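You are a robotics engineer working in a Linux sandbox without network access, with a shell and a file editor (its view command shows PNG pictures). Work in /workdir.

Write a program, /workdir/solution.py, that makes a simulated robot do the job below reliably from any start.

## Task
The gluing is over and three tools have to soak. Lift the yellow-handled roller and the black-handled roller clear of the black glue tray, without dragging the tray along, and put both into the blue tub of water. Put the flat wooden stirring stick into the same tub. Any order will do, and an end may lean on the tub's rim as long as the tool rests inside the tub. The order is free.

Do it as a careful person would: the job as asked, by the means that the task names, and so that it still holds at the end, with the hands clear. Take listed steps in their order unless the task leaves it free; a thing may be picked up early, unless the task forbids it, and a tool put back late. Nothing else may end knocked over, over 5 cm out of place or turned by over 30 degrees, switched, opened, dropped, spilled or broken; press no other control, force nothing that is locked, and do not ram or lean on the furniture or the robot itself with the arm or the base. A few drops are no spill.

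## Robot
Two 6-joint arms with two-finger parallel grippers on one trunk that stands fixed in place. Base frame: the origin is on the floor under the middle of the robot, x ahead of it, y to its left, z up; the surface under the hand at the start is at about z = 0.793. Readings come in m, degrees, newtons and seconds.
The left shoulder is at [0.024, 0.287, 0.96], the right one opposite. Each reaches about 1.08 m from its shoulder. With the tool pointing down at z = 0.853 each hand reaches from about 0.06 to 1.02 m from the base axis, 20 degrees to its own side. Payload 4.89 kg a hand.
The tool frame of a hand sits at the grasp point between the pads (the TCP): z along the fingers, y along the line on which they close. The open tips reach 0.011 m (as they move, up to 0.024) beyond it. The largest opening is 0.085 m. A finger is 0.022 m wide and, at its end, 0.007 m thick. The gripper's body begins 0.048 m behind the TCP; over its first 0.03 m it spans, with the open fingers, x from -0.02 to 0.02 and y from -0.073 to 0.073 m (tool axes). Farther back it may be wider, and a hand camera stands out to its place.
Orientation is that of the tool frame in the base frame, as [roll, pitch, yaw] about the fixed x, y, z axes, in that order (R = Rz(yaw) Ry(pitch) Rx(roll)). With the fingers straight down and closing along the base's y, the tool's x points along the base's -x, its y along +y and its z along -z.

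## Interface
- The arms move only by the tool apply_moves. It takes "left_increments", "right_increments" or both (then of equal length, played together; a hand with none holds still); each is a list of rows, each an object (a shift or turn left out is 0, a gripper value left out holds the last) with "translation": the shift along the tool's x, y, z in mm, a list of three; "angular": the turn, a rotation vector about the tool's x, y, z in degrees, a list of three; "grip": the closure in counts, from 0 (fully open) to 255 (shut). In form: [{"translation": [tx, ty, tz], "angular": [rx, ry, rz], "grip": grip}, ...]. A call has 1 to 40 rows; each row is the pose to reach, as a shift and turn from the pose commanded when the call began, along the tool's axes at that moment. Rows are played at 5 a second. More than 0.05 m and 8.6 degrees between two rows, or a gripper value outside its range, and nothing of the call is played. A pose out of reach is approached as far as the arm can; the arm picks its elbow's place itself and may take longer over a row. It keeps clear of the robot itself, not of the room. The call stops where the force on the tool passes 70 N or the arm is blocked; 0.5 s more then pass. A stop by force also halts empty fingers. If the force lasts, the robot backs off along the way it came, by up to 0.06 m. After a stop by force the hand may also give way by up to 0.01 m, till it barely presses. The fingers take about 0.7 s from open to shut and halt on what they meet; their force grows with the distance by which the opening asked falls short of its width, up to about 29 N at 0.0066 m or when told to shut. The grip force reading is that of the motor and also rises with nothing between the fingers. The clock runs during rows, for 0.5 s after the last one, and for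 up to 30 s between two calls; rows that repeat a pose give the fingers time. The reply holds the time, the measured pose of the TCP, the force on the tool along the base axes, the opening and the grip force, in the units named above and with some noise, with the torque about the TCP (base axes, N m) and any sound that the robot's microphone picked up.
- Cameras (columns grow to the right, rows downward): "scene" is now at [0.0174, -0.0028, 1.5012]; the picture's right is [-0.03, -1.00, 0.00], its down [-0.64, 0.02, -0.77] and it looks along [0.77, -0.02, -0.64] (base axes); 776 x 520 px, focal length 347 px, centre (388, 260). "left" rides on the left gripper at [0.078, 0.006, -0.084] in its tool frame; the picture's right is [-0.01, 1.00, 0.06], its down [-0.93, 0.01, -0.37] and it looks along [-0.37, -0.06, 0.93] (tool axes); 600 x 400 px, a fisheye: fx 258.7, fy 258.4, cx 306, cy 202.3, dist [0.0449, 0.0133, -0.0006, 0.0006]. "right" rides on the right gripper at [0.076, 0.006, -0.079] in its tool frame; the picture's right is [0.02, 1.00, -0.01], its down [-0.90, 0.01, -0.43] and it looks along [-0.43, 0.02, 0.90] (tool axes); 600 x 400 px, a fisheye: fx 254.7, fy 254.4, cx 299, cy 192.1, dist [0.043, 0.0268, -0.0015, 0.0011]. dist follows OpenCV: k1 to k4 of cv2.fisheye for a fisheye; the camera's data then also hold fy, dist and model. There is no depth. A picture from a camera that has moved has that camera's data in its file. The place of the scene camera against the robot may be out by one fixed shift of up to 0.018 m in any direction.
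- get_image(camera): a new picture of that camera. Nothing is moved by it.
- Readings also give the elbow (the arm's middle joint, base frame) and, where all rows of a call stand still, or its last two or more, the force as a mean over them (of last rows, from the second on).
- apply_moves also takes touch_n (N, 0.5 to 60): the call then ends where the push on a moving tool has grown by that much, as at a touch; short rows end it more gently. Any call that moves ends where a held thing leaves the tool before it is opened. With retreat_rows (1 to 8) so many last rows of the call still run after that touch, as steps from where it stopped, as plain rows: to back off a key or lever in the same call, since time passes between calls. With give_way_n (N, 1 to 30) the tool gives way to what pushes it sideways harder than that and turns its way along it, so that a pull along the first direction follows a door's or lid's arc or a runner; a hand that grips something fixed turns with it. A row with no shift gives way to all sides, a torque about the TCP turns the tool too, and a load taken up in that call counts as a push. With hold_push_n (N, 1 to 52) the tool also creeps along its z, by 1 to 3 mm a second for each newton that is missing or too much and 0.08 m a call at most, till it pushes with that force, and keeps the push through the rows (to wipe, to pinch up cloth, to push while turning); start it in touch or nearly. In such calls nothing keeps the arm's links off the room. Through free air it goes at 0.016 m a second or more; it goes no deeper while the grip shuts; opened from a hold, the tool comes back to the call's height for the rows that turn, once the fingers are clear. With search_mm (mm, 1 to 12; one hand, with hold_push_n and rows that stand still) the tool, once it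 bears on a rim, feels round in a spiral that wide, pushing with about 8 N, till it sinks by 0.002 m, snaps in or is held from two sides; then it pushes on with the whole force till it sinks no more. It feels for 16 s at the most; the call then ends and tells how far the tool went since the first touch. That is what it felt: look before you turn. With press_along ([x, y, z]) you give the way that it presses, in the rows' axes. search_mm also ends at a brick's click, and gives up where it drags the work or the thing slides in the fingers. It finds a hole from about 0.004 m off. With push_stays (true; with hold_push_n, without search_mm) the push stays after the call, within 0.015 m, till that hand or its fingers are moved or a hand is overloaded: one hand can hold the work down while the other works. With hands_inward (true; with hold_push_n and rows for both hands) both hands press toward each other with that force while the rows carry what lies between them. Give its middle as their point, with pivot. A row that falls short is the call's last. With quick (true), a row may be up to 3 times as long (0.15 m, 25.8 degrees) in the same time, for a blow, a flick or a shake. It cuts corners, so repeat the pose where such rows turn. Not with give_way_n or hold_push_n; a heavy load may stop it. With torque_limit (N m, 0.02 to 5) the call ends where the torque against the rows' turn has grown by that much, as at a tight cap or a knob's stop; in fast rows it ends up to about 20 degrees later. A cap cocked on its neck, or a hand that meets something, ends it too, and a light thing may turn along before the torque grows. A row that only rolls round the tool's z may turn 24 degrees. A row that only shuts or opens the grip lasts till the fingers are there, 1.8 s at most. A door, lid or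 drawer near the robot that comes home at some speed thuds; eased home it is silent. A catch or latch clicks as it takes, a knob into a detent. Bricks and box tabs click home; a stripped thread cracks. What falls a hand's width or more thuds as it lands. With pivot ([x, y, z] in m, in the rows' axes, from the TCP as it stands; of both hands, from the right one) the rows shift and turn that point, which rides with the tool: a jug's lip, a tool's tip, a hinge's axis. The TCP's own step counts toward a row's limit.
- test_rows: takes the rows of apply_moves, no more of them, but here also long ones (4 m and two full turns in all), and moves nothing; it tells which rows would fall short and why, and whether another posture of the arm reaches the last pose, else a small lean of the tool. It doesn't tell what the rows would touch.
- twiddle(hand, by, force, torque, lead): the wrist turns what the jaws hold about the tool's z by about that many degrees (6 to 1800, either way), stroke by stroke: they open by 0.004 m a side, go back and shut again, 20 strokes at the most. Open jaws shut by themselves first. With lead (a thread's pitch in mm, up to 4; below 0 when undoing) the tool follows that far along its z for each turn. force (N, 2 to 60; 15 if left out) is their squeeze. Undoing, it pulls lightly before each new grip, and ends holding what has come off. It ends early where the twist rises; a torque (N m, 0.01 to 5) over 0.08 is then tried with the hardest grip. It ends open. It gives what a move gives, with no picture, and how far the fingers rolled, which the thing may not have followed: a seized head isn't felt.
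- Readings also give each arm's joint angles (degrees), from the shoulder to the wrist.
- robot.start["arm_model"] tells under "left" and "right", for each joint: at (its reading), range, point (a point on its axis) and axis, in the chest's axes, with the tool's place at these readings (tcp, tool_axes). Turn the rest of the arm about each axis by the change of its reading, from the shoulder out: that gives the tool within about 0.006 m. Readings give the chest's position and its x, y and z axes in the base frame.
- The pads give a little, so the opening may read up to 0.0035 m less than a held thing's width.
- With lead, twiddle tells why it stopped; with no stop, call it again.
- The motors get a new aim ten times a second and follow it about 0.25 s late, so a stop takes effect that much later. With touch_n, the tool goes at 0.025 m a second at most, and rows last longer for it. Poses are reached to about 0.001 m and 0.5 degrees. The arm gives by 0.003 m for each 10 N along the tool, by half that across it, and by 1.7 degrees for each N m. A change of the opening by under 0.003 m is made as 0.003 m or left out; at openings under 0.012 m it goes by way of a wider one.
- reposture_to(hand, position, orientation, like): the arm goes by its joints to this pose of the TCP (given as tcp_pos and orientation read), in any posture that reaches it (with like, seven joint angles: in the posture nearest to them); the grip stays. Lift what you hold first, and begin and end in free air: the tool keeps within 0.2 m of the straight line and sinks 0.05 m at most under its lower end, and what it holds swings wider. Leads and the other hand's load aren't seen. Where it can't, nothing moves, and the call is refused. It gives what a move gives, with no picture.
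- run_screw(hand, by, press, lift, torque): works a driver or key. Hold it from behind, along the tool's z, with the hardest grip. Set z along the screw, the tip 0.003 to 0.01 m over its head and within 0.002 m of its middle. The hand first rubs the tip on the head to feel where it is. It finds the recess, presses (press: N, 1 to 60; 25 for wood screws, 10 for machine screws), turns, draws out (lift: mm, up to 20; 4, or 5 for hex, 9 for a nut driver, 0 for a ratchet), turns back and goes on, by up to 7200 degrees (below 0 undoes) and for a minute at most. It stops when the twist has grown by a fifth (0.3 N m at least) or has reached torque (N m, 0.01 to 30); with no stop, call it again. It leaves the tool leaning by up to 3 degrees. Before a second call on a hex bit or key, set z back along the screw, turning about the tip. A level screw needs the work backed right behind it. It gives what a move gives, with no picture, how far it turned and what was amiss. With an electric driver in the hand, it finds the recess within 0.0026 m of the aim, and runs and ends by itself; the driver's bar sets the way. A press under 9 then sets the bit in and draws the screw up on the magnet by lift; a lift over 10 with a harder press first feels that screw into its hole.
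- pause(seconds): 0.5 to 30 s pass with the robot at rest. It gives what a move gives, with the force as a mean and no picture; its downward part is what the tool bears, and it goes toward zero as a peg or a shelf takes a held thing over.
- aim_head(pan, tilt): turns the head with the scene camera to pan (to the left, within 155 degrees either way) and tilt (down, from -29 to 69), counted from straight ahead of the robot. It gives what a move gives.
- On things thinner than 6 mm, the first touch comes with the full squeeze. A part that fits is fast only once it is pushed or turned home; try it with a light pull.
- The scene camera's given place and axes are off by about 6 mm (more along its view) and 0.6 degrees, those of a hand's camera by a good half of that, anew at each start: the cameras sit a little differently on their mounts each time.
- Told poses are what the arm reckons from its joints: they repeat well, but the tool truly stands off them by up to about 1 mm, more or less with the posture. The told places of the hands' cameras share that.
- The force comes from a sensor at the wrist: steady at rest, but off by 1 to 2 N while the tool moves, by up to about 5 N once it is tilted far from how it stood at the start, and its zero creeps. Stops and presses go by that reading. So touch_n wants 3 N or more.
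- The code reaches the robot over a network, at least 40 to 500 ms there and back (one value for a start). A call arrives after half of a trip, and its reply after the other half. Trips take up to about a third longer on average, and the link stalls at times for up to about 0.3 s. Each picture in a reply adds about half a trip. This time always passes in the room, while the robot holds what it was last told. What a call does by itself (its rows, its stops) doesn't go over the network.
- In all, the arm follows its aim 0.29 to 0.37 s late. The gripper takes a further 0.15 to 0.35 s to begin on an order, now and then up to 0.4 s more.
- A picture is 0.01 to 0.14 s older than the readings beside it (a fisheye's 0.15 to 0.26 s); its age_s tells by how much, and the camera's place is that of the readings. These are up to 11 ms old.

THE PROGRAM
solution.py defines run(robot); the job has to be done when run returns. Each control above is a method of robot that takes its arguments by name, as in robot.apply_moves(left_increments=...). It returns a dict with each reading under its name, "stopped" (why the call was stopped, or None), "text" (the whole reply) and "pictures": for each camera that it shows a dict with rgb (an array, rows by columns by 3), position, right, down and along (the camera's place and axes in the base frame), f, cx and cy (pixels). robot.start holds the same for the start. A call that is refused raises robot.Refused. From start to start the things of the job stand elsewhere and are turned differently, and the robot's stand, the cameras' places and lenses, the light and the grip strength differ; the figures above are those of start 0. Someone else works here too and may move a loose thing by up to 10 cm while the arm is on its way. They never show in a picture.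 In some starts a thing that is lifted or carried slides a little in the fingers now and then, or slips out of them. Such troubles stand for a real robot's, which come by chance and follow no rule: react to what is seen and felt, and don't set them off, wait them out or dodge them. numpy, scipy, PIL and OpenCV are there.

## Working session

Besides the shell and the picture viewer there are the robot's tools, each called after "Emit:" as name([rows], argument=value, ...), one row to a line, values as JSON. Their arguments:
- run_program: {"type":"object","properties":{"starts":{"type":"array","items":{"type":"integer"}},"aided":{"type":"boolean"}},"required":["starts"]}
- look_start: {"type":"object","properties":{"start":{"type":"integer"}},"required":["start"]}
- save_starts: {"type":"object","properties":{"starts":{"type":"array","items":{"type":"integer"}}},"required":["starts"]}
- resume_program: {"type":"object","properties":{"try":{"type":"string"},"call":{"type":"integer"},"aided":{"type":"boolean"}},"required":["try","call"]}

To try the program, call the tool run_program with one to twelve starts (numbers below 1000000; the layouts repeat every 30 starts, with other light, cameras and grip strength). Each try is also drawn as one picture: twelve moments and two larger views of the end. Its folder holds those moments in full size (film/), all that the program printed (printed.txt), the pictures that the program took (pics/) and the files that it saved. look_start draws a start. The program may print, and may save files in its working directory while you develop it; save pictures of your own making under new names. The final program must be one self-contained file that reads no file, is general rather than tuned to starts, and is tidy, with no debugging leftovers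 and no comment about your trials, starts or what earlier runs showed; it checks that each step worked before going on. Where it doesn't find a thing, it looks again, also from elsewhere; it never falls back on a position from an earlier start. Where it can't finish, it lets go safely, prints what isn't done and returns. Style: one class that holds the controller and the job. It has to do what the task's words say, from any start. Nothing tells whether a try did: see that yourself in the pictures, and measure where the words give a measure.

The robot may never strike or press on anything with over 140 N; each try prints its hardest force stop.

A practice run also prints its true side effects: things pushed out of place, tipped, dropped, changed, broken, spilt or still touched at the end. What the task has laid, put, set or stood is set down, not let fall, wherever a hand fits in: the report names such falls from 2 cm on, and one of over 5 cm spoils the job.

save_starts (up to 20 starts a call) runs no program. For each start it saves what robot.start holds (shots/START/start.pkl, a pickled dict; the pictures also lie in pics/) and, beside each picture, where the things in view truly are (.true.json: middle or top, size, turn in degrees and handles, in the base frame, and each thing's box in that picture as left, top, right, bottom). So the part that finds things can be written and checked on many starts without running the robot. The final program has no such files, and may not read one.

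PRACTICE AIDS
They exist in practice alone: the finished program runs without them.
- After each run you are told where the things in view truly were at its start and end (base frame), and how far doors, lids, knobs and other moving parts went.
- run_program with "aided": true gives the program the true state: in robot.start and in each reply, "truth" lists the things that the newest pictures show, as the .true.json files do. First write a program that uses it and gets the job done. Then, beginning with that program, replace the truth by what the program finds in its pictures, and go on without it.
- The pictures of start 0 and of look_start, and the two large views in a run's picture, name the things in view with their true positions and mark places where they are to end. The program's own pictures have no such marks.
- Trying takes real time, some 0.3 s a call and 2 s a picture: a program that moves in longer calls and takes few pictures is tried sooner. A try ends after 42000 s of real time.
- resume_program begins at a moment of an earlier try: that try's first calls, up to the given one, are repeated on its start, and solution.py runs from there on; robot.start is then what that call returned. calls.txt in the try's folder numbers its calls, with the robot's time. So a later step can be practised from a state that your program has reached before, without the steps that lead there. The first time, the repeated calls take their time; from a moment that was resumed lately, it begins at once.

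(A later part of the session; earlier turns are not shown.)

Emit:
run_program(starts=[0,1,2,4,5,6,7,8,9,10], aided=true)

```text
start 0: the program ran to its end; ended at 127 s after 70 calls; force stops 0; side effects: none; picture: runs/004_start0/film.png
truly, at the start (base frame, m): yellow glue roller middle [0.868, 0.177, 0.845], turned -88.0 degrees; rinsing tub middle [0.601, -0.088, 0.833], turned -160.0 degrees; black glue roller middle [0.865, 0.271, 0.845], turned -88.0 degrees; stirring stick middle [0.701, -0.463, 0.795], turned -103.0 degrees
truly, at the end (base frame, m): yellow glue roller middle [0.654, -0.1, 0.861], turned 100.0 degrees; rinsing tub middle [0.601, -0.088, 0.833], turned -160.0 degrees; black glue roller middle [0.558, -0.096, 0.866], turned -74.0 degrees; stirring stick middle [0.581, -0.064, 0.826], turned -135.0 degrees; roller nap middle [0.665, -0.049, 0.836], turned to -39.3 degrees (shut 0.0, open 360.0); roller nap middle [0.547, -0.15, 0.835], turned to -9.1 degrees (shut 0.0, open 360.0); orange squeegee middle [0.818, -0.075, 0.796], turned -99.0 degrees; stationery drawer middle [0.652, -0.051, 0.695], slid to 0.0 (shut 0.0, open 0.3); steel spacing ruler middle [0.917, -0.151, 0.793], turned -3.0 degrees; paper strip middle [0.919, -0.001, 0.793], its own corners [[0.753, -0.008, 0.793], [1.083, -0.02, 0.793], [1.084, 0.005, 0.793], [0.754, 0.017, 0.793]], 100% lying open; plain gift box middle [0.897, -0.334, 0.929], turned -93.0 degrees; paper strip middle [0.92, 0.033, 0.793], its own corners [[0.755, 0.028, 0.793], [1.084, 0.012, 0.793], [1.086, 0.037, 0.793], [0.756, 0.053, 0.793]], 100% lying open; rubber stamp middle [0.776, -0.529, 0.832], turned -92.0 degrees; paper strip middle [0.922, 0.071, 0.793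], its own corners [[0.756, 0.064, 0.793], [1.086, 0.052, 0.793], [1.087, 0.077, 0.793], [0.757, 0.089, 0.793]], 100% lying open; paper strip middle [0.923, 0.104, 0.793], its own corners [[0.758, 0.1, 0.793], [1.087, 0.084, 0.793], [1.089, 0.109, 0.793], [0.759, 0.125, 0.793]], 100% lying open; ribbon drawer middle [0.63, -0.563, 0.695], slid to 0.0 (shut 0.0, open 0.3)
truly, parts that move: roller nap turns from 0 (shut) to 360 (open) degrees: -1.6 at the start, -1.6 to -1.6 on the way, -1.6 at the end; roller nap turns from 0 (shut) to 360 (open) degrees: -1.5 at the start, -1.5 to -1.5 on the way, -1.5 at the end; tool drawer slides from 0 (shut) to 300 (open) mm: 0 at the start, 0 to 0 on the way, 0 at the end; ribbon drawer slides from 0 (shut) to 300 (open) mm: 0 at the start, 0 to 0 on the way, 0 at the end; spray bottle trigger turns from 0 (shut) to 20 (open) degrees: -0 at the start, -0 to -0 on the way, -0 at the end; top drawer unit drawer slides from 0 (shut) to 455 (open) mm: 0 at the start, 0 to 0 on the way, 0 at the end; stationery drawer slides from 0 (shut) to 300 (open) mm: 0 at the start, 0 to 0 on the way, 0 at the end; roller nap turns from 0 (shut) to 360 (open) degrees: -3.2 at the start, -3.2 to -3.2 on the way, -3.2 at the end

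start 1: the program ran to its end; ended at 94 s after 70 calls; force stops 0; side effects: none; picture: runs/004_start1/film.png
truly, at the start (base frame, m): yellow glue roller middle [0.819, 0.263, 0.855], turned -84.0 degrees; rinsing tub middle [0.557, 0.142, 0.843], turned 86.0 degrees; black glue roller middle [0.81, 0.357, 0.855], turned -85.0 degrees; stirring stick middle [0.632, -0.327, 0.805], turned 117.0 degrees
truly, at the end (base frame, m): yellow glue roller middle [0.589, 0.186, 0.871], turned 165.0 degrees; rinsing tub middle [0.557, 0.142, 0.843], turned 86.0 degrees; black glue roller middle [0.546, 0.106, 0.875], turned -5.0 degrees; stirring stick middle [0.561, 0.138, 0.837], turned 131.0 degrees; roller nap middle [0.587, 0.068, 0.845], turned to -33.9 degrees (shut 0.0, open 360.0); roller nap middle [0.542, 0.223, 0.844], turned to -69.1 degrees (shut 0.0, open 360.0); orange squeegee middle [0.745, 0.018, 0.806], turned -82.0 degrees; stationery drawer middle [0.612, 0.032, 0.705], slid to 0.0 (shut 0.0, open 0.3); rubber stamp middle [0.749, -0.442, 0.842], turned -91.0 degrees; paper strip middle [0.877, 0.123, 0.803], its own corners [[0.712, 0.114, 0.803], [1.042, 0.107, 0.803], [1.043, 0.132, 0.803], [0.713, 0.139, 0.803]], 100% lying open; paper strip middle [0.878, 0.161, 0.803], its own corners [[0.713, 0.15, 0.803], [1.043, 0.147, 0.803], [1.043, 0.172, 0.803], [0.713, 0.175, 0.803]], 100% lying open; paper strip middle [0.877, 0.089, 0.803], its own corners [[0.712, 0.078, 0.803], [1.042, 0.075, 0.803], [1.042, 0.1, 0.803], [0.712, 0.103, 0.803]], 100% lying open; paper strip middle [0.879, 0.195, 0.803], its own corners [[0.713, 0.186, 0.803], [1.043, 0.179, 0.803], [1.044, 0.204, 0.803], [0.714, 0.211, 0.803]], 100%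 lying open; order card middle [0.737, -0.562, 0.803], turned -88.0 degrees; glue tray middle [0.91, 0.335, 0.826], turned -84.0 degrees; ribbon drawer middle [0.604, -0.48, 0.705], slid to 0.0 (shut 0.0, open 0.3)
truly, parts that move: roller nap turns from 0 (shut) to 360 (open) degrees: -1.5 at the start, -1.5 to -1.5 on the way, -1.5 at the end; roller nap turns from 0 (shut) to 360 (open) degrees: -1.6 at the start, -1.6 to -1.6 on the way, -1.6 at the end; roller nap turns from 0 (shut) to 360 (open) degrees: -1.6 at the start, -54.3 to -1.1 on the way, -54.3 at the end; tool drawer slides from 0 (shut) to 300 (open) mm: 0 at the start, 0 to 0 on the way, 0 at the end; ribbon drawer slides from 0 (shut) to 300 (open) mm: 0 at the start, 0 to 0 on the way, 0 at the end; top drawer unit drawer slides from 0 (shut) to 455 (open) mm: 0 at the start, 0 to 0 on the way, 0 at the end; stationery drawer slides from 0 (shut) to 300 (open) mm: 0 at the start, 0 to 0 on the way, 0 at the end; spray bottle trigger turns from 0 (shut) to 20 (open) degrees: -0 at the start, -0 to -0 on the way, -0 at the end

start 2: the program ran to its end; ended at 114 s after 72 calls; force stops 0; side effects: none; picture: runs/004_start2/film.png
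truly, at the start (base frame, m): yellow glue roller middle [0.81, 0.241, 0.842], turned -87.0 degrees; rinsing tub middle [0.579, -0.023, 0.83], turned -120.0 degrees; black glue roller middle [0.805, 0.335, 0.842], turned -87.0 degrees; stirring stick middle [0.596, -0.419, 0.792], turned 68.0 degrees
truly, at the end (base frame, m): yellow glue roller middle [0.623, -0.006, 0.858], turned 149.0 degrees; rinsing tub middle [0.579, -0.023, 0.83], turned -120.0 degrees; black glue roller middle [0.563, -0.056, 0.861], turned -30.0 degrees; stirring stick middle [0.572, -0.038, 0.823], turned 15.0 degrees; roller nap middle [0.609, 0.052, 0.831], turned to -119.8 degrees (shut 0.0, open 360.0); roller nap middle [0.583, -0.116, 0.828], turned to -43.5 degrees (shut 0.0, open 360.0); orange squeegee middle [0.802, -0.015, 0.793], turned -75.0 degrees; stationery drawer middle [0.615, 0.012, 0.692], slid to 0.0 (shut 0.0, open 0.3); rubber stamp middle [0.745, -0.464, 0.829], turned -92.0 degrees; steel spacing ruler middle [0.881, -0.085, 0.79], turned -2.0 degrees; paper strip middle [0.881, 0.065, 0.79], its own corners [[0.716, 0.056, 0.79], [1.046, 0.048, 0.79], [1.046, 0.073, 0.79], [0.716, 0.081, 0.79]], 100% lying open; paper strip middle [0.882, 0.099, 0.79], its own corners [[0.717, 0.092, 0.79], [1.047, 0.08, 0.79], [1.047, 0.105, 0.79], [0.718, 0.117, 0.79]], 100% lying open; paper strip middle [0.883, 0.137, 0.79], its own corners [[0.718, 0.128, 0.79], [1.048, 0.12, 0.79], [1.049, 0.145, 0.79], [0.719, 0.153, 0.79]], 100% lying open; order card middle [0.731, -0.584, 0.79], turned -89.0 degrees; ribbon drawer middle [0.599, -0.5, 0.692], slid to 0.0 (shut 0.0, open 0.3); paper strip middle [0.884, 0.171, 0.79], its own corners [[0.719, 0.164, 0.79], [1.049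, 0.152, 0.79], [1.05, 0.177, 0.79], [0.72, 0.189, 0.79]], 100% lying open
truly, parts that move: roller nap turns from 0 (shut) to 360 (open) degrees: -1.5 at the start, -1.5 to -1.5 on the way, -1.5 at the end; roller nap turns from 0 (shut) to 360 (open) degrees: -1.6 at the start, -1.6 to -1.6 on the way, -1.6 at the end; tool drawer slides from 0 (shut) to 300 (open) mm: 0 at the start, 0 to 0 on the way, 0 at the end; roller nap turns from 0 (shut) to 360 (open) degrees: -1.6 at the start, -1.8 to 43.2 on the way, 1.5 at the end; ribbon drawer slides from 0 (shut) to 300 (open) mm: 0 at the start, 0 to 0 on the way, 0 at the end; spray bottle trigger turns from 0 (shut) to 20 (open) degrees: -0 at the start, -0 to -0 on the way, -0 at the end; top drawer unit drawer slides from 0 (shut) to 455 (open) mm: 0 at the start, 0 to 0 on the way, 0 at the end; stationery drawer slides from 0 (shut) to 300 (open) mm: 0 at the start, 0 to 0 on the way, 0 at the end

start 4: the program ran to its end; ended at 109 s after 70 calls; force stops 0; side effects: none; picture: runs/004_start4/film.png
truly, at the start (base frame, m): yellow glue roller middle [0.826, 0.209, 0.853], turned -86.0 degrees; rinsing tub middle [0.546, -0.203, 0.84], turned -66.0 degrees; black glue roller middle [0.819, 0.303, 0.853], turned -86.0 degrees; stirring stick middle [0.494, -0.444, 0.802], turned 93.0 degrees
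truly, at the end (base frame, m): yellow glue roller middle [0.544, -0.251, 0.869], turned 8.0 degrees; rinsing tub middle [0.546, -0.204, 0.84], turned -66.0 degrees; black glue roller middle [0.475, -0.194, 0.871], turned -136.0 degrees; stirring stick middle [0.532, -0.182, 0.835], turned 162.0 degrees; roller nap middle [0.569, -0.265, 0.842], turned to 168.4 degrees (shut 0.0, open 360.0); roller nap middle [0.504, -0.141, 0.84], turned to -142.2 degrees (shut 0.0, open 360.0); orange squeegee middle [0.744, -0.036, 0.803], turned -57.0 degrees; plain gift box middle [0.902, -0.272, 0.936], turned -93.0 degrees; stationery drawer middle [0.631, -0.021, 0.702], slid to 0.0 (shut 0.0, open 0.3); rubber stamp middle [0.778, -0.493, 0.839], turned -90.0 degrees; steel spacing ruler middle [0.9, -0.109, 0.801], turned 0.0 degrees; ribbon drawer middle [0.634, -0.534, 0.702], slid to 0.0 (shut 0.0, open 0.3); order card middle [0.769, -0.613, 0.801], turned -87.0 degrees
truly, parts that move: roller nap turns from 0 (shut) to 360 (open) degrees: -1.6 at the start, -1.6 to -1.6 on the way, -1.6 at the end; roller nap turns from 0 (shut) to 360 (open) degrees: -1.5 at the start, -1.5 to -1.5 on the way, -1.5 at the end; tool drawer slides from 0 (shut) to 300 (open) mm: 0 at the start, 0 to 0 on the way, 0 at the end; ribbon drawer slides from 0 (shut) to 300 (open) mm: 0 at the start, 0 to 0 on the way, 0 at the end; top drawer unit drawer slides from 0 (shut) to 455 (open) mm: 0 at the start, 0 to 0 on the way, 0 at the end; stationery drawer slides from 0 (shut) to 300 (open) mm: 0 at the start, 0 to 0 on the way, 0 at the end; roller nap turns from 0 (shut) to 360 (open) degrees: -2.4 at the start, -2.4 to -2.4 on the way, -2.4 at the end; roller nap turns from 0 (shut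) to 360 (open) degrees: -1.8 at the start, -1.8 to -1.8 on the way, -1.8 at the end

start 5: the program ran to its end; ended at 135 s after 98 calls; force stops 0; side effects: none; picture: runs/004_start5/film.png
truly, at the start (base frame, m): yellow glue roller middle [0.791, 0.22, 0.843], turned 87.0 degrees; rinsing tub middle [0.494, 0.077, 0.832], turned -98.0 degrees; black glue roller middle [0.801, 0.32, 0.844], turned -103.0 degrees; stirring stick middle [0.448, -0.287, 0.794], turned 116.0 degrees; roller nap middle [0.67, 0.216, 0.838], turned to -1.5 degrees (shut 0.0, open 360.0)
truly, at the end (base frame, m): yellow glue roller middle [0.529, 0.112, 0.859], turned 163.0 degrees; rinsing tub middle [0.494, 0.077, 0.832], turned -98.0 degrees; black glue roller middle [0.482, 0.041, 0.864], turned -8.0 degrees; stirring stick middle [0.084, -0.141, 0.048], turned 32.0 degrees; roller nap middle [0.524, -0.006, 0.832], turned to -12.5 degrees (shut 0.0, open 360.0); roller nap middle [0.486, 0.158, 0.833], turned to 52.4 degrees (shut 0.0, open 360.0); rubber stamp middle [0.726, -0.475, 0.831], turned -90.0 degrees; stationery drawer middle [0.581, -0.003, 0.694], slid to 0.0 (shut 0.0, open 0.3); orange squeegee middle [0.789, -0.019, 0.795], turned -124.0 degrees; paper strip middle [0.845, 0.093, 0.792], its own corners [[0.68, 0.081, 0.792], [1.01, 0.08, 0.792], [1.01, 0.105, 0.792], [0.68, 0.106, 0.792]], 100% lying open; paper strip middle [0.845, 0.059, 0.792], its own corners [[0.68, 0.045, 0.792], [1.01, 0.048, 0.792], [1.01, 0.073, 0.792], [0.68, 0.07, 0.792]], 100% lying open; order card middle [0.717, -0.595, 0.792], turned -87.0 degrees; paper strip middle [0.845, 0.131, 0.792], its own corners [[0.68, 0.117, 0.792], [1.01, 0.12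, 0.792], [1.01, 0.145, 0.792], [0.68, 0.142, 0.792]], 100% lying open; paper strip middle [0.845, 0.165, 0.792], its own corners [[0.679, 0.153, 0.792], [1.009, 0.152, 0.792], [1.01, 0.177, 0.792], [0.68, 0.178, 0.792]], 100% lying open; ribbon drawer middle [0.582, -0.515, 0.694], slid to 0.0 (shut 0.0, open 0.3); plain gift box middle [0.851, -0.264, 0.928], turned -90.0 degrees
truly, parts that move: roller nap turns from 0 (shut) to 360 (open) degrees: -1.5 at the start, -1.5 to -1.5 on the way, -1.5 at the end; roller nap turns from 0 (shut) to 360 (open) degrees: -1.5 at the start, -1.5 to -1.5 on the way, -1.5 at the end; roller nap turns from 0 (shut) to 360 (open) degrees: -1.8 at the start, -1.8 to -1.8 on the way, -1.8 at the end; tool drawer slides from 0 (shut) to 300 (open) mm: 0 at the start, 0 to 0 on the way, 0 at the end; ribbon drawer slides from 0 (shut) to 300 (open) mm: 0 at the start, 0 to 0 on the way, 0 at the end; stationery drawer slides from 0 (shut) to 300 (open) mm: 0 at the start, 0 to 0 on the way, 0 at the end; top drawer unit drawer slides from 0 (shut) to 455 (open) mm: 0 at the start, 0 to 0 on the way, 0 at the end; roller nap turns from 0 (shut) to 360 (open) degrees: -1.5 at the start, -1.5 to -1.5 on the way, -1.5 at the end
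lost stirring stick {'name': 'stirring stick', 'centre': [0.463, -0.223, 0.794], 'size': [0.19, 0.018, 0.004], 'yaw': 114.0, 'tilt': 0, 'foot_top_z': [0.792, 0.796]}
lost stirring stick {'name': 'stirring stick', 'centre': [0.084, -0.141, 0.048], 'size': [0.19, 0.018, 0.004], 'yaw': 32.0, 'tilt': 0, 'foot_top_z': [0.046, 0.05]}
lost stirring stick {'name': 'stirring stick', 'centre': [0.084, -0.141, 0.048], 'size': [0.19, 0.018, 0.004], 'yaw': 32.0, 'tilt': 0, 'foot_top_z': [0.046, 0.05]}

start 6: the program ran to its end; ended at 95 s after 70 calls; force stops 0; side effects: none; picture: runs/004_start6/film.png
truly, at the start (base frame, m): yellow glue roller middle [0.817, 0.117, 0.852], turned -96.0 degrees; rinsing tub middle [0.512, 0.06, 0.84], turned -122.0 degrees; black glue roller middle [0.827, 0.211, 0.852], turned -96.0 degrees; stirring stick middle [0.499, -0.39, 0.802], turned 144.0 degrees; plain gift box middle [0.799, -0.373, 0.936], turned -94.0 degrees; cardboard glue board middle [0.763, 0.543, 0.804], turned -96.0 degrees; orange squeegee middle [0.73, -0.117, 0.803], turned -92.0 degrees; paper scrap middle [0.505, 0.553, 0.803], its own corners [[0.517, 0.564, 0.803], [0.491, 0.56, 0.803], [0.493, 0.543, 0.803], [0.519, 0.547, 0.803]], 100% lying open; steel spacing ruler middle [0.847, -0.203, 0.8], turned -6.0 degrees; rubber stamp middle [0.685, -0.572, 0.839], turned -96.0 degrees; glue tray middle [0.921, 0.17, 0.823], turned -96.0 degrees; roller nap middle [0.947, 0.209, 0.848], turned to -1.6 degrees (shut 0.0, open 360.0); tool drawer middle [0.645, 0.473, 0.702], slid to 0.0 (shut 0.0, open 0.3); roller nap middle [0.938, 0.115, 0.848], turned to -1.5 degrees (shut 0.0, open 360.0)
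truly, at the end (base frame, m): yellow glue roller middle [0.559, 0.079, 0.867], turned 138.0 degrees; rinsing tub middle [0.512, 0.06, 0.84], turned -122.0 degrees; black glue roller middle [0.491, 0.03, 0.871], turned -32.0 degrees; stirring stick middle [0.569, 0.025, 0.834], turned -122.0 degrees; roller nap middle [0.541, 0.136, 0.841], turned to -156.0 degrees (shut 0.0, open 360.0); roller nap middle [0.503, -0.025, 0.841], turned to -44.6 degrees (shut 0.0, open 360.0); orange squeegee middle [0.73, -0.117, 0.803], turned -92.0 degrees; rubber stamp middle [0.685, -0.572, 0.839], turned -96.0 degrees; plain gift box middle [0.799, -0.373, 0.936], turned -94.0 degrees; stationery drawer middle [0.588, -0.087, 0.702], slid to 0.0 (shut 0.0, open 0.3); paper strip middle [0.865, 0.018, 0.8], its own corners [[0.699, 0.021, 0.8], [1.028, -0.01, 0.8], [1.03, 0.015, 0.8], [0.702, 0.046, 0.8]], 100% lying open; paper strip middle [0.868, 0.052, 0.8], its own corners [[0.703, 0.057, 0.8], [1.031, 0.022, 0.8], [1.033, 0.047, 0.8], [0.705, 0.082, 0.8]], 100% lying open; paper strip middle [0.861, -0.019, 0.8], its own corners [[0.695, -0.014, 0.8], [1.024, -0.049, 0.8], [1.026, -0.025, 0.8], [0.698, 0.01, 0.8]], 100% lying open; paper strip middle [0.857, -0.053, 0.8], its own corners [[0.692, -0.05, 0.8], [1.021, -0.081, 0.8], [1.023, -0.056, 0.8], [0.694, -0.025, 0.8]], 100% lying open; glue tray middle [0.921, 0.169, 0.823], turned -96.0 degrees; order card middle [0.663, -0.69, 0.8], turned -93.0 degrees
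truly, parts that move: roller nap turns from 0 (shut) to 360 (open) degrees: -1.6 at the start, -1.6 to -1.6 on the way, -1.6 at the end; tool drawer slides from 0 (shut) to 300 (open) mm: 0 at the start, 0 to 0 on the way, 0 at the end; roller nap turns from 0 (shut) to 360 (open) degrees: -1.5 at the start, -1.5 to -1.5 on the way, -1.5 at the end; ribbon drawer slides from 0 (shut) to 300 (open) mm: 0 at the start, 0 to 0 on the way, 0 at the end; stationery drawer slides from 0 (shut) to 300 (open) mm: 0 at the start, 0 to 0 on the way, 0 at the end; top drawer unit drawer slides from 0 (shut) to 455 (open) mm: 0 at the start, 0 to 0 on the way, 0 at the end; roller nap turns from 0 (shut) to 360 (open) degrees: -1.5 at the start, -156.1 to -1.5 on the way, -155.7 at the end; roller nap turns from 0 (shut) to 360 (open) degrees: -1.8 at the start, -1.8 to -1.8 on the way, -1.8 at the end

start 7: the program ran to its end; ended at 94 s after 71 calls; force stops 0; side effects: none; picture: runs/004_start7/film.png
truly, at the start (base frame, m): yellow glue roller middle [0.798, 0.246, 0.86], turned -96.0 degrees; rinsing tub middle [0.524, 0.011, 0.847], turned -89.0 degrees; black glue roller middle [0.793, 0.328, 0.86], turned -88.0 degrees; stirring stick middle [0.629, -0.339, 0.809], turned -83.0 degrees; plain gift box middle [0.869, -0.261, 0.943], turned -94.0 degrees
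truly, at the end (base frame, m): yellow glue roller middle [0.511, -0.01, 0.863], turned -87.0 degrees; rinsing tub middle [0.524, 0.011, 0.847], turned -89.0 degrees; black glue roller middle [0.487, 0.047, 0.877], turned -154.0 degrees; stirring stick middle [0.523, 0.041, 0.84], turned -40.0 degrees; roller nap middle [0.552, -0.051, 0.849], turned to -61.5 degrees (shut 0.0, open 360.0); roller nap middle [0.582, 0.086, 0.847], turned to 151.7 degrees (shut 0.0, open 360.0); orange squeegee middle [0.767, -0.019, 0.81], turned -101.0 degrees; stationery drawer middle [0.6, -0.003, 0.709], slid to 0.0 (shut 0.0, open 0.3); rubber stamp middle [0.74, -0.477, 0.846], turned -91.0 degrees; paper strip middle [0.865, 0.054, 0.807], its own corners [[0.7, 0.043, 0.807], [1.03, 0.041, 0.807], [1.03, 0.066, 0.807], [0.7, 0.068, 0.807]], 100% lying open; paper strip middle [0.866, 0.088, 0.807], its own corners [[0.7, 0.079, 0.807], [1.03, 0.073, 0.807], [1.031, 0.098, 0.807], [0.701, 0.104, 0.807]], 100% lying open; steel spacing ruler middle [0.868, -0.095, 0.807], turned -1.0 degrees; order card middle [0.729, -0.597, 0.807], turned -88.0 degrees; paper strip middle [0.866, 0.126, 0.807], its own corners [[0.701, 0.115, 0.807], [1.031, 0.113, 0.807], [1.031, 0.138, 0.807], [0.701, 0.14, 0.807]], 100% lying open; ribbon drawer middle [0.595, -0.516, 0.709], slid to 0.0 (shut 0.0, open 0.3); paper strip middle [0.866, 0.16, 0.807], its own corners [[0.701, 0.151, 0.807], [1.031, 0.145, 0.807], [1.032, 0.17, 0.807], [0.702, 0.176, 0.807]], 100% lying open
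truly, parts that move: roller nap turns from 0 (shut) to 360 (open) degrees: -1.6 at the start, -1.7 to -1.6 on the way, -1.7 at the end; roller nap turns from 0 (shut) to 360 (open) degrees: -1.6 at the start, -1.6 to -1.6 on the way, -1.6 at the end; tool drawer slides from 0 (shut) to 300 (open) mm: 0 at the start, 0 to 0 on the way, 0 at the end; roller nap turns from 0 (shut) to 360 (open) degrees: -1.6 at the start, -1.6 to 24.8 on the way, -1.6 at the end; ribbon drawer slides from 0 (shut) to 300 (open) mm: 0 at the start, 0 to 0 on the way, 0 at the end; stationery drawer slides from 0 (shut) to 300 (open) mm: 0 at the start, 0 to 0 on the way, 0 at the end; top drawer unit drawer slides from 0 (shut) to 455 (open) mm: 0 at the start, 0 to 0 on the way, 0 at the end; roller nap turns from 0 (shut) to 360 (open) degrees: -1.8 at the start, -1.8 to -1.8 on the way, -1.8 at the end

start 8: the program ran to its end; ended at 147 s after 86 calls; force stops 0; side effects: none; picture: runs/004_start8/film.png
truly, at the start (base frame, m): yellow glue roller middle [0.85, 0.276, 0.848], turned -90.0 degrees; rinsing tub middle [0.576, 0.216, 0.836], turned -179.0 degrees; black glue roller middle [0.85, 0.37, 0.848], turned -90.0 degrees; stirring stick middle [0.564, -0.351, 0.798], turned 157.0 degrees; paper scrap middle [0.496, 0.67, 0.799], its own corners [[0.507, 0.681, 0.799], [0.482, 0.676, 0.799], [0.486, 0.659, 0.799], [0.511, 0.665, 0.799]], 100% lying open; cardboard glue board middle [0.754, 0.686, 0.8], turned -90.0 degrees; orange squeegee middle [0.769, 0.027, 0.799], turned -105.0 degrees; tool drawer middle [0.643, 0.604, 0.698], slid to 0.0 (shut 0.0, open 0.3); plain gift box middle [0.89, -0.235, 0.932], turned -90.0 degrees; glue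 tray middle [0.948, 0.339, 0.819], turned -90.0 degrees
truly, at the end (base frame, m): yellow glue roller middle [0.615, 0.19, 0.865], turned 85.0 degrees; rinsing tub middle [0.576, 0.216, 0.836], turned -179.0 degrees; black glue roller middle [0.539, 0.214, 0.867], turned -89.0 degrees; stirring stick middle [0.548, 0.217, 0.83], turned 132.0 degrees; roller nap middle [0.654, 0.231, 0.837], turned to -1220.4 degrees (shut 0.0, open 360.0); roller nap middle [0.499, 0.184, 0.832], turned to 6.9 degrees (shut 0.0, open 360.0); orange squeegee middle [0.769, 0.027, 0.799], turned -105.0 degrees; stationery drawer middle [0.643, 0.041, 0.698], slid to 0.0 (shut 0.0, open 0.3); paper strip middle [0.908, 0.208, 0.796], its own corners [[0.743, 0.196, 0.796], [1.073, 0.194, 0.796], [1.073, 0.219, 0.796], [0.743, 0.221, 0.796]], 100% lying open; paper strip middle [0.908, 0.174, 0.796], its own corners [[0.743, 0.16, 0.796], [1.073, 0.162, 0.796], [1.073, 0.187, 0.796], [0.743, 0.185, 0.796]], 100% lying open; glue tray middle [0.948, 0.339, 0.819], turned -90.0 degrees; rubber stamp middle [0.788, -0.431, 0.835], turned -90.0 degrees; paper strip middle [0.908, 0.136, 0.796], its own corners [[0.743, 0.124, 0.796], [1.073, 0.122, 0.796], [1.073, 0.147, 0.796], [0.743, 0.149, 0.796]], 100% lying open; paper strip middle [0.908, 0.102, 0.796], its own corners [[0.743, 0.088, 0.796], [1.073, 0.09, 0.796], [1.073, 0.115, 0.796], [0.743, 0.113, 0.796]], 100% lying open; ribbon drawer middle [0.643, -0.471, 0.698], slid to 0.0 (shut 0.0, open 0.3); order card middle [0.778, -0.551, 0.796], turned -87.0 degrees
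truly, parts that move: tool drawer slides from 0 (shut) to 300 (open) mm: 0 at the start, 0 to 0 on the way, 0 at the end; roller nap turns from 0 (shut) to 360 (open) degrees: -1.5 at the start, -1.6 to -1.5 on the way, -1.6 at the end; roller nap turns from 0 (shut) to 360 (open) degrees: -1.6 at the start, -1.6 to -1.6 on the way, -1.6 at the end; ribbon drawer slides from 0 (shut) to 300 (open) mm: 0 at the start, 0 to 0 on the way, 0 at the end; top drawer unit drawer slides from 0 (shut) to 455 (open) mm: 0 at the start, 0 to 0 on the way, 0 at the end; stationery drawer slides from 0 (shut) to 300 (open) mm: 0 at the start, 0 to 0 on the way, 0 at the end; spray bottle trigger turns from 0 (shut) to 20 (open) degrees: -0 at the start, -0 to -0 on the way, -0 at the end; roller nap turns from 0 (shut) to 360 (open) degrees: -1.5 at the start, -254.5 to -1.5 on the way, -254.5 at the end
lost stirring stick {'name': 'stirring stick', 'centre': [0.649, -0.348, 0.798], 'size': [0.19, 0.018, 0.004], 'yaw': 157.0, 'tilt': 0, 'foot_top_z': [0.796, 0.8]}

start 9: the program ran to its end; ended at 98 s after 72 calls; force stops 0; side effects: stirrer was dropped, not set down; stirring stick was let fall 8 cm into its place; picture: runs/004_start9/film.png
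truly, at the start (base frame, m): yellow glue roller middle [0.805, 0.289, 0.851], turned -87.0 degrees; rinsing tub middle [0.535, 0.229, 0.838], turned 23.0 degrees; black glue roller middle [0.8, 0.382, 0.851], turned -87.0 degrees; stirring stick middle [0.675, -0.173, 0.8], turned 135.0 degrees
truly, at the end (base frame, m): yellow glue roller middle [0.584, 0.215, 0.865], turned 104.0 degrees; rinsing tub middle [0.535, 0.229, 0.838], turned 23.0 degrees; black glue roller middle [0.498, 0.222, 0.87], turned -67.0 degrees; stirring stick middle [0.517, 0.264, 0.829], turned -176.0 degrees; roller nap middle [0.599, 0.28, 0.841], turned to -51.0 degrees (shut 0.0, open 360.0); roller nap middle [0.481, 0.158, 0.839], turned to -12.7 degrees (shut 0.0, open 360.0); orange squeegee middle [0.777, 0.034, 0.802], turned -80.0 degrees; glue tray middle [0.9, 0.356, 0.821], turned -87.0 degrees; stationery drawer middle [0.621, 0.046, 0.701], slid to 0.0 (shut 0.0, open 0.3); paper strip middle [0.876, 0.226, 0.799], its own corners [[0.712, 0.206, 0.799], [1.042, 0.222, 0.799], [1.04, 0.247, 0.799], [0.711, 0.231, 0.799]], 100% lying open; rubber stamp middle [0.791, -0.418, 0.837], turned -87.0 degrees; paper strip middle [0.878, 0.192, 0.799], its own corners [[0.714, 0.17, 0.799], [1.044, 0.19, 0.799], [1.042, 0.215, 0.799], [0.713, 0.195, 0.799]], 100% lying open; paper strip middle [0.88, 0.155, 0.799], its own corners [[0.716, 0.134, 0.799], [1.046, 0.15, 0.799], [1.044, 0.175, 0.799], [0.715, 0.159, 0.799]], 100% lying open; paper strip middle [0.882, 0.121, 0.799], its own corners [[0.718, 0.098, 0.799], [1.048, 0.118, 0.799], [1.046, 0.143, 0.799], [0.717, 0.123, 0.799]], 100% lying open; ribbon drawer middle [0.649, -0.466, 0.701], slid to 0.0 (shut 0.0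, open 0.3); order card middle [0.788, -0.539, 0.799], turned -84.0 degrees
truly, parts that move: roller nap turns from 0 (shut) to 360 (open) degrees: -1.5 at the start, -1.5 to -1.5 on the way, -1.5 at the end; roller nap turns from 0 (shut) to 360 (open) degrees: -1.6 at the start, -3.1 to -1.6 on the way, -3.1 at the end; roller nap turns from 0 (shut) to 360 (open) degrees: -1.6 at the start, -48.1 to -1.5 on the way, -48.1 at the end; tool drawer slides from 0 (shut) to 300 (open) mm: 0 at the start, 0 to 0 on the way, 0 at the end; stationery drawer slides from 0 (shut) to 300 (open) mm: 0 at the start, 0 to 0 on the way, 0 at the end; ribbon drawer slides from 0 (shut) to 300 (open) mm: 0 at the start, 0 to 0 on the way, 0 at the end; roller nap turns from 0 (shut) to 360 (open) degrees: -2.7 at the start, -2.7 to -2.7 on the way, -2.7 at the end; roller nap turns from 0 (shut) to 360 (open) degrees: -2.7 at the start, -2.7 to -2.7 on the way, -2.7 at the end
lost stirring stick {'name': 'stirring stick', 'centre': [0.524, 0.264, 0.832], 'size': [0.19, 0.018, 0.004], 'yaw': -178.0, 'tilt': 180, 'foot_top_z': [0.83, 0.834]}

start 10: the program ran to its end; ended at 131 s after 72 calls; force stops 0; side effects: none; picture: runs/004_start10/film.png
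truly, at the start (base frame, m): yellow glue roller middle [0.811, 0.327, 0.855], turned -87.0 degrees; rinsing tub middle [0.561, 0.12, 0.842], turned 39.0 degrees; black glue roller middle [0.806, 0.42, 0.855], turned -87.0 degrees; stirring stick middle [0.573, -0.274, 0.804], turned 89.0 degrees; paper scrap middle [0.424, 0.672, 0.806], its own corners [[0.433, 0.684, 0.805], [0.409, 0.675, 0.805], [0.415, 0.659, 0.805], [0.439, 0.668, 0.806]], 100% lying open; cardboard glue board middle [0.678, 0.717, 0.807], turned -83.0 degrees; tool drawer middle [0.578, 0.623, 0.704], slid to 0.0 (shut 0.0, open 0.3); glue tray middle [0.905, 0.395, 0.825], turned -87.0 degrees
truly, at the end (base frame, m): yellow glue roller middle [0.605, 0.132, 0.872], turned 115.0 degrees; rinsing tub middle [0.561, 0.12, 0.842], turned 39.0 degrees; black glue roller middle [0.53, 0.099, 0.874], turned -51.0 degrees; stirring stick middle [0.555, 0.119, 0.838], turned 88.0 degrees; roller nap middle [0.612, 0.183, 0.843], turned to -187.4 degrees (shut 0.0, open 360.0); roller nap middle [0.509, 0.065, 0.841], turned to 69.8 degrees (shut 0.0, open 360.0); orange squeegee middle [0.768, 0.06, 0.805], turned -102.0 degrees; stationery drawer middle [0.643, 0.064, 0.704], slid to 0.0 (shut 0.0, open 0.3); paper strip middle [0.899, 0.155, 0.803], its own corners [[0.736, 0.123, 0.802], [1.064, 0.163, 0.803], [1.061, 0.188, 0.803], [0.733, 0.147, 0.803]], 100% lying open; paper strip middle [0.895, 0.189, 0.803], its own corners [[0.732, 0.158, 0.803], [1.06, 0.195, 0.802], [1.057, 0.22, 0.802], [0.729, 0.183, 0.803]], 100% lying open; paper strip middle [0.89, 0.227, 0.803], its own corners [[0.728, 0.194, 0.802], [1.056, 0.234, 0.803], [1.053, 0.259, 0.802], [0.725, 0.219, 0.802]],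 100% lying open; paper strip middle [0.886, 0.26, 0.803], its own corners [[0.724, 0.23, 0.803], [1.052, 0.266, 0.803], [1.049, 0.291, 0.803], [0.721, 0.255, 0.802]], 100% lying open; steel spacing ruler middle [0.921, 0.007, 0.803], turned 6.0 degrees; rubber stamp middle [0.842, -0.388, 0.841], turned -83.0 degrees; ribbon drawer middle [0.703, -0.445, 0.704], slid to 0.0 (shut 0.0, open 0.3); glue tray middle [0.905, 0.395, 0.825], turned -87.0 degrees
truly, parts that move: tool drawer slides from 0 (shut) to 300 (open) mm: 0 at the start, 0 to 0 on the way, 0 at the end; roller nap turns from 0 (shut) to 360 (open) degrees: -1.5 at the start, -1.5 to -1.5 on the way, -1.5 at the end; roller nap turns from 0 (shut) to 360 (open) degrees: -1.6 at the start, -1.6 to -1.6 on the way, -1.6 at the end; ribbon drawer slides from 0 (shut) to 300 (open) mm: 0 at the start, 0 to 0 on the way, 0 at the end; stationery drawer slides from 0 (shut) to 300 (open) mm: 0 at the start, 0 to 0 on the way, 0 at the end; roller nap turns from 0 (shut) to 360 (open) degrees: -1.6 at the start, -231.7 to -1.6 on the way, -173.8 at the end; top drawer unit drawer slides from 0 (shut) to 455 (open) mm: 0 at the start, 0 to 0 on the way, 0 at the end; roller nap turns from 0 (shut) to 360 (open) degrees: -2.3 at the start, -2.3 to -2.3 on the way, -2.3 at the end
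```

```bash
cd /workdir/runs && cat > ../dev/short.sh <<'E'
sed -E 's/stopped in row ([0-9]+) \((left|right) hand\): the force on the tool changed.*got/TOUCH/; s/ T \[[^]]*\]//; s/aim \[[^]]*\] //' | cut -c1-210
E
for s in 5 8 9; do echo == $s; sed -n '2,22p' 004_start$s/log.txt | bash ../dev/short.sh | awk '/^left/{exit} {print}'; done
```

```text
== 5
right at [0.4475, -0.2868, 0.9323] [-179.9, -0.3, 115.8] F [-0.3, 0.8, 1.0] w 0.0851 0.0 None t 11.8
right at [0.4489, -0.2876, 0.8367] [180.0, 0.2, 115.9] F [-0.2, 0.6, 0.0] w 0.0403 0.2 None t 14.1
right at [0.4483, -0.2876, 0.8145] [-180.0, 0.2, 116.4] F [-0.2, -0.3, 1.3] w 0.0403 0.1 TOUCH t 17.9
touch at 0.022499999999999964
right at [0.4486, -0.2874, 0.8168] [179.8, -0.2, 115.9] F [0.1, 0.8, -0.3] w 0.0403 0.0 None t 18.9
right grip 255 at [0.4474, -0.2876, 0.8167] F [-0.2, 0.4, -0.3] w 0.0179 56.4 None t 20.5
right at [0.4484, -0.2866, 0.9325] [-179.8, 0.1, 115.9] F [-0.7, -0.1, 0.0] w 0.0179 56.2 None t 21.9
   CHANGE held stirring stick [-0.    -0.001  0.023] [-0.04  -0.018  0.139] [0.463, -0.223, 0.794] 114.0 0
right at [0.4619, -0.1778, 0.9329] [-179.5, 0.4, 116.4] F [-0.7, 0.6, -0.1] w 0.0 38.7 stopped in row 4 (right hand): the held thing left the tool; the commanded pose is now the measured one t 23.5
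right grip 150 at [0.462, -0.1775, 0.9329] F [-0.2, -0.7, 0.0] w 0.0347 0.0 None t 25.4
right at [0.4621, -0.1774, 0.9922] [-179.6, 0.3, 116.4] F [0.3, 0.5, -0.8] w 0.0347 0.1 None t 26.6
right grip 0 at [0.462, -0.1773, 0.9921] F [0.5, 0.6, -0.7] w 0.0851 0.0 None t 28.5
right at [0.4636, -0.223, 0.9313] [-180.0, 0.0, 114.1] F [-0.2, 1.3, 0.6] w 0.0851 0.1 None t 30.2
right at [0.4629, -0.2234, 0.8374] [-179.9, 0.1, 114.1] F [0.0, 0.7, 0.5] w 0.0395 0.1 None t 32.0
right at [0.4624, -0.2232, 0.8146] [-179.9, 0.1, 114.1] F [-0.4, -0.5, 1.7] w 0.0395 0.0 TOUCH t 35.8
touch at 0.022599999999999953
right at [0.4628, -0.223, 0.8169] [-180.0, 0.1, 113.6] F [-0.5, 0.0, 0.3] w 0.0395 0.0 None t 36.8
right grip 255 at [0.4628, -0.2231, 0.817] F [-1.2, 0.4, -0.1] w 0.0179 56.5 None t 38.4
   CHANGE held stirring stick [ 0.    -0.001  0.023] [ 0.019 -0.091  0.165] [0.373, -0.242, 0.766] 127.0 132
right at [0.4627, -0.2223, 0.9318] [179.8, 0.2, 114.1] F [-0.1, -0.3, 0.2] w 0.0 46.1 stopped in row 3 (right hand): the held thing left the tool; the commanded pose is now the measured one t 39.7
   CHANGE held stirring stick [ 0.019 -0.091  0.165] [ 0.057 -0.171  0.656] [0.286, -0.241, 0.275] -2.0 85
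== 8
right at [0.564, -0.351, 0.9363] [180.0, 0.2, 157.0] F [0.2, -0.1, -0.1] w 0.0851 0.1 None t 10.9
   CHANGE free stirring stick [ 0.564 -0.351  0.798] [ 0.649 -0.348  0.798] [0.649, -0.348, 0.798] 157.0 0
right at [0.5635, -0.3511, 0.8406] [-179.8, -0.2, 157.1] F [-0.4, 0.0, 0.2] w 0.0399 0.1 None t 13.8
right at [0.6489, -0.3489, 0.8408] [-179.8, 0.0, 157.0] F [0.3, 0.2, -0.2] w 0.0399 0.1 None t 15.9
right at [0.6495, -0.3477, 0.8187] [179.7, -0.1, 157.0] F [0.1, 0.1, 0.8] w 0.0403 0.2 TOUCH t 20.2
touch at 0.022699999999999942
right at [0.6494, -0.3479, 0.8207] [-179.8, 0.1, 157.0] F [-0.2, 0.3, 0.2] w 0.0403 0.1 None t 21.4
right grip 255 at [0.6494, -0.3478, 0.8207] F [0.1, 0.1, -0.2] w 0.0178 94.3 None t 23.4
   CHANGE held stirring stick [ 0.    -0.     0.023] [-0.     0.     0.136] [0.649, -0.348, 0.798] 157.0 0
right at [0.6488, -0.3477, 0.9337] [-179.9, 0.1, 157.0] F [0.4, -0.1, -0.1] w 0.0 69.7 stopped in row 3 (right hand): the held thing left the tool; the commanded pose is now the measured one t 25.0
right grip 150 at [0.6488, -0.3477, 0.9337] F [0.1, 0.0, -0.5] w 0.0347 0.0 None t 27.3
right at [0.6488, -0.3478, 0.996] [-179.9, 0.1, 157.0] F [-0.2, 0.0, -0.3] w 0.0347 0.1 None t 28.8
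right grip 0 at [0.6489, -0.3478, 0.9961] F [0.3, 0.2, -0.3] w 0.0851 0.1 None t 30.8
right at [0.6486, -0.3479, 0.9359] [-179.8, 0.0, 157.0] F [0.4, -0.1, -0.3] w 0.0851 0.1 None t 33.3
right at [0.6493, -0.3479, 0.8411] [180.0, 0.1, 157.0] F [-0.3, -0.1, -0.2] w 0.0399 0.1 None t 36.1
right at [0.6492, -0.3478, 0.8185] [179.6, -0.1, 157.0] F [0.0, -0.3, 0.6] w 0.0399 0.1 TOUCH t 40.3
touch at 0.022499999999999964
right at [0.649, -0.3475, 0.8205] [-179.9, 0.1, 157.0] F [0.3, -0.4, -0.4] w 0.0399 0.0 None t 41.5
right grip 255 at [0.6491, -0.3475, 0.8206] F [0.3, -0.1, -0.1] w 0.0178 94.9 None t 43.6
right at [0.6487, -0.3478, 0.9365] [-179.9, 0.1, 157.0] F [-0.4, 0.1, -0.6] w 0.0178 87.1 None t 45.2
right at [0.5762, 0.2162, 0.937] [-179.9, -0.4, 146.2] F [0.5, 0.4, -0.9] w 0.0178 95.5 None t 49.9
== 9
right at [0.6746, -0.1729, 0.938] [-180.0, -0.1, 135.0] F [-0.7, -0.4, 0.8] w 0.0851 0.0 None t 9.2
   CHANGE free stirring stick [ 0.675 -0.173  0.8  ] [ 0.664 -0.096  0.8  ] [0.664, -0.096, 0.8] 135.0 0
right at [0.6754, -0.1733, 0.843] [179.9, -0.1, 135.1] F [0.2, -0.6, 0.6] w 0.0405 0.0 None t 11.4
right at [0.6647, -0.0963, 0.8428] [-179.7, 0.3, 135.1] F [-0.3, -0.2, 0.2] w 0.0405 0.1 None t 12.8
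right at [0.6638, -0.0957, 0.8209] [179.9, -0.1, 135.1] F [0.0, -0.4, 1.5] w 0.0405 0.2 TOUCH t 16.7
touch at 0.02289999999999992
right at [0.6639, -0.0956, 0.8233] [179.9, -0.1, 134.6] F [-0.1, 0.0, 0.7] w 0.0405 0.1 None t 17.6
right grip 255 at [0.6639, -0.0956, 0.8233] F [0.0, 0.1, 0.8] w 0.018 48.0 None t 19.2
right at [0.6642, -0.096, 0.9379] [-179.9, 0.3, 135.1] F [-0.4, -0.8, -0.8] w 0.018 47.7 None t 20.6
   CHANGE held stirring stick [-0.    -0.     0.022] [0.001 0.011 0.108] [0.535, 0.24, 0.831] -176.0 179
right at [0.5338, 0.2288, 0.9385] [180.0, 0.0, 167.8] F [-0.2, -0.4, 0.2] w 0.0 35.3 stopped in row 9 (right hand): the held thing left the tool; the commanded pose is now the measured one t 23.4
   CHANGE held stirring stick [0.001 0.011 0.108] [0.007 0.019 0.107] [0.531, 0.249, 0.832] -177.0 180
right grip 150 at [0.5336, 0.229, 0.9385] F [0.3, -0.3, 0.6] w 0.0348 0.0 None t 25.1
right at [0.534, 0.229, 0.9978] [179.9, 0.0, 167.8] F [-0.1, -0.2, -0.4] w 0.0348 0.0 None t 26.3
right grip 0 at [0.534, 0.229, 0.9979] F [-0.2, -0.2, -0.3] w 0.0847 0.0 None t 28.1
right at [0.4998, -0.4202, 1.0994] [179.9, 10.2, -120.0] F [0.0, 0.9, 0.5] w 0.0847 0.1 None t 32.8
```

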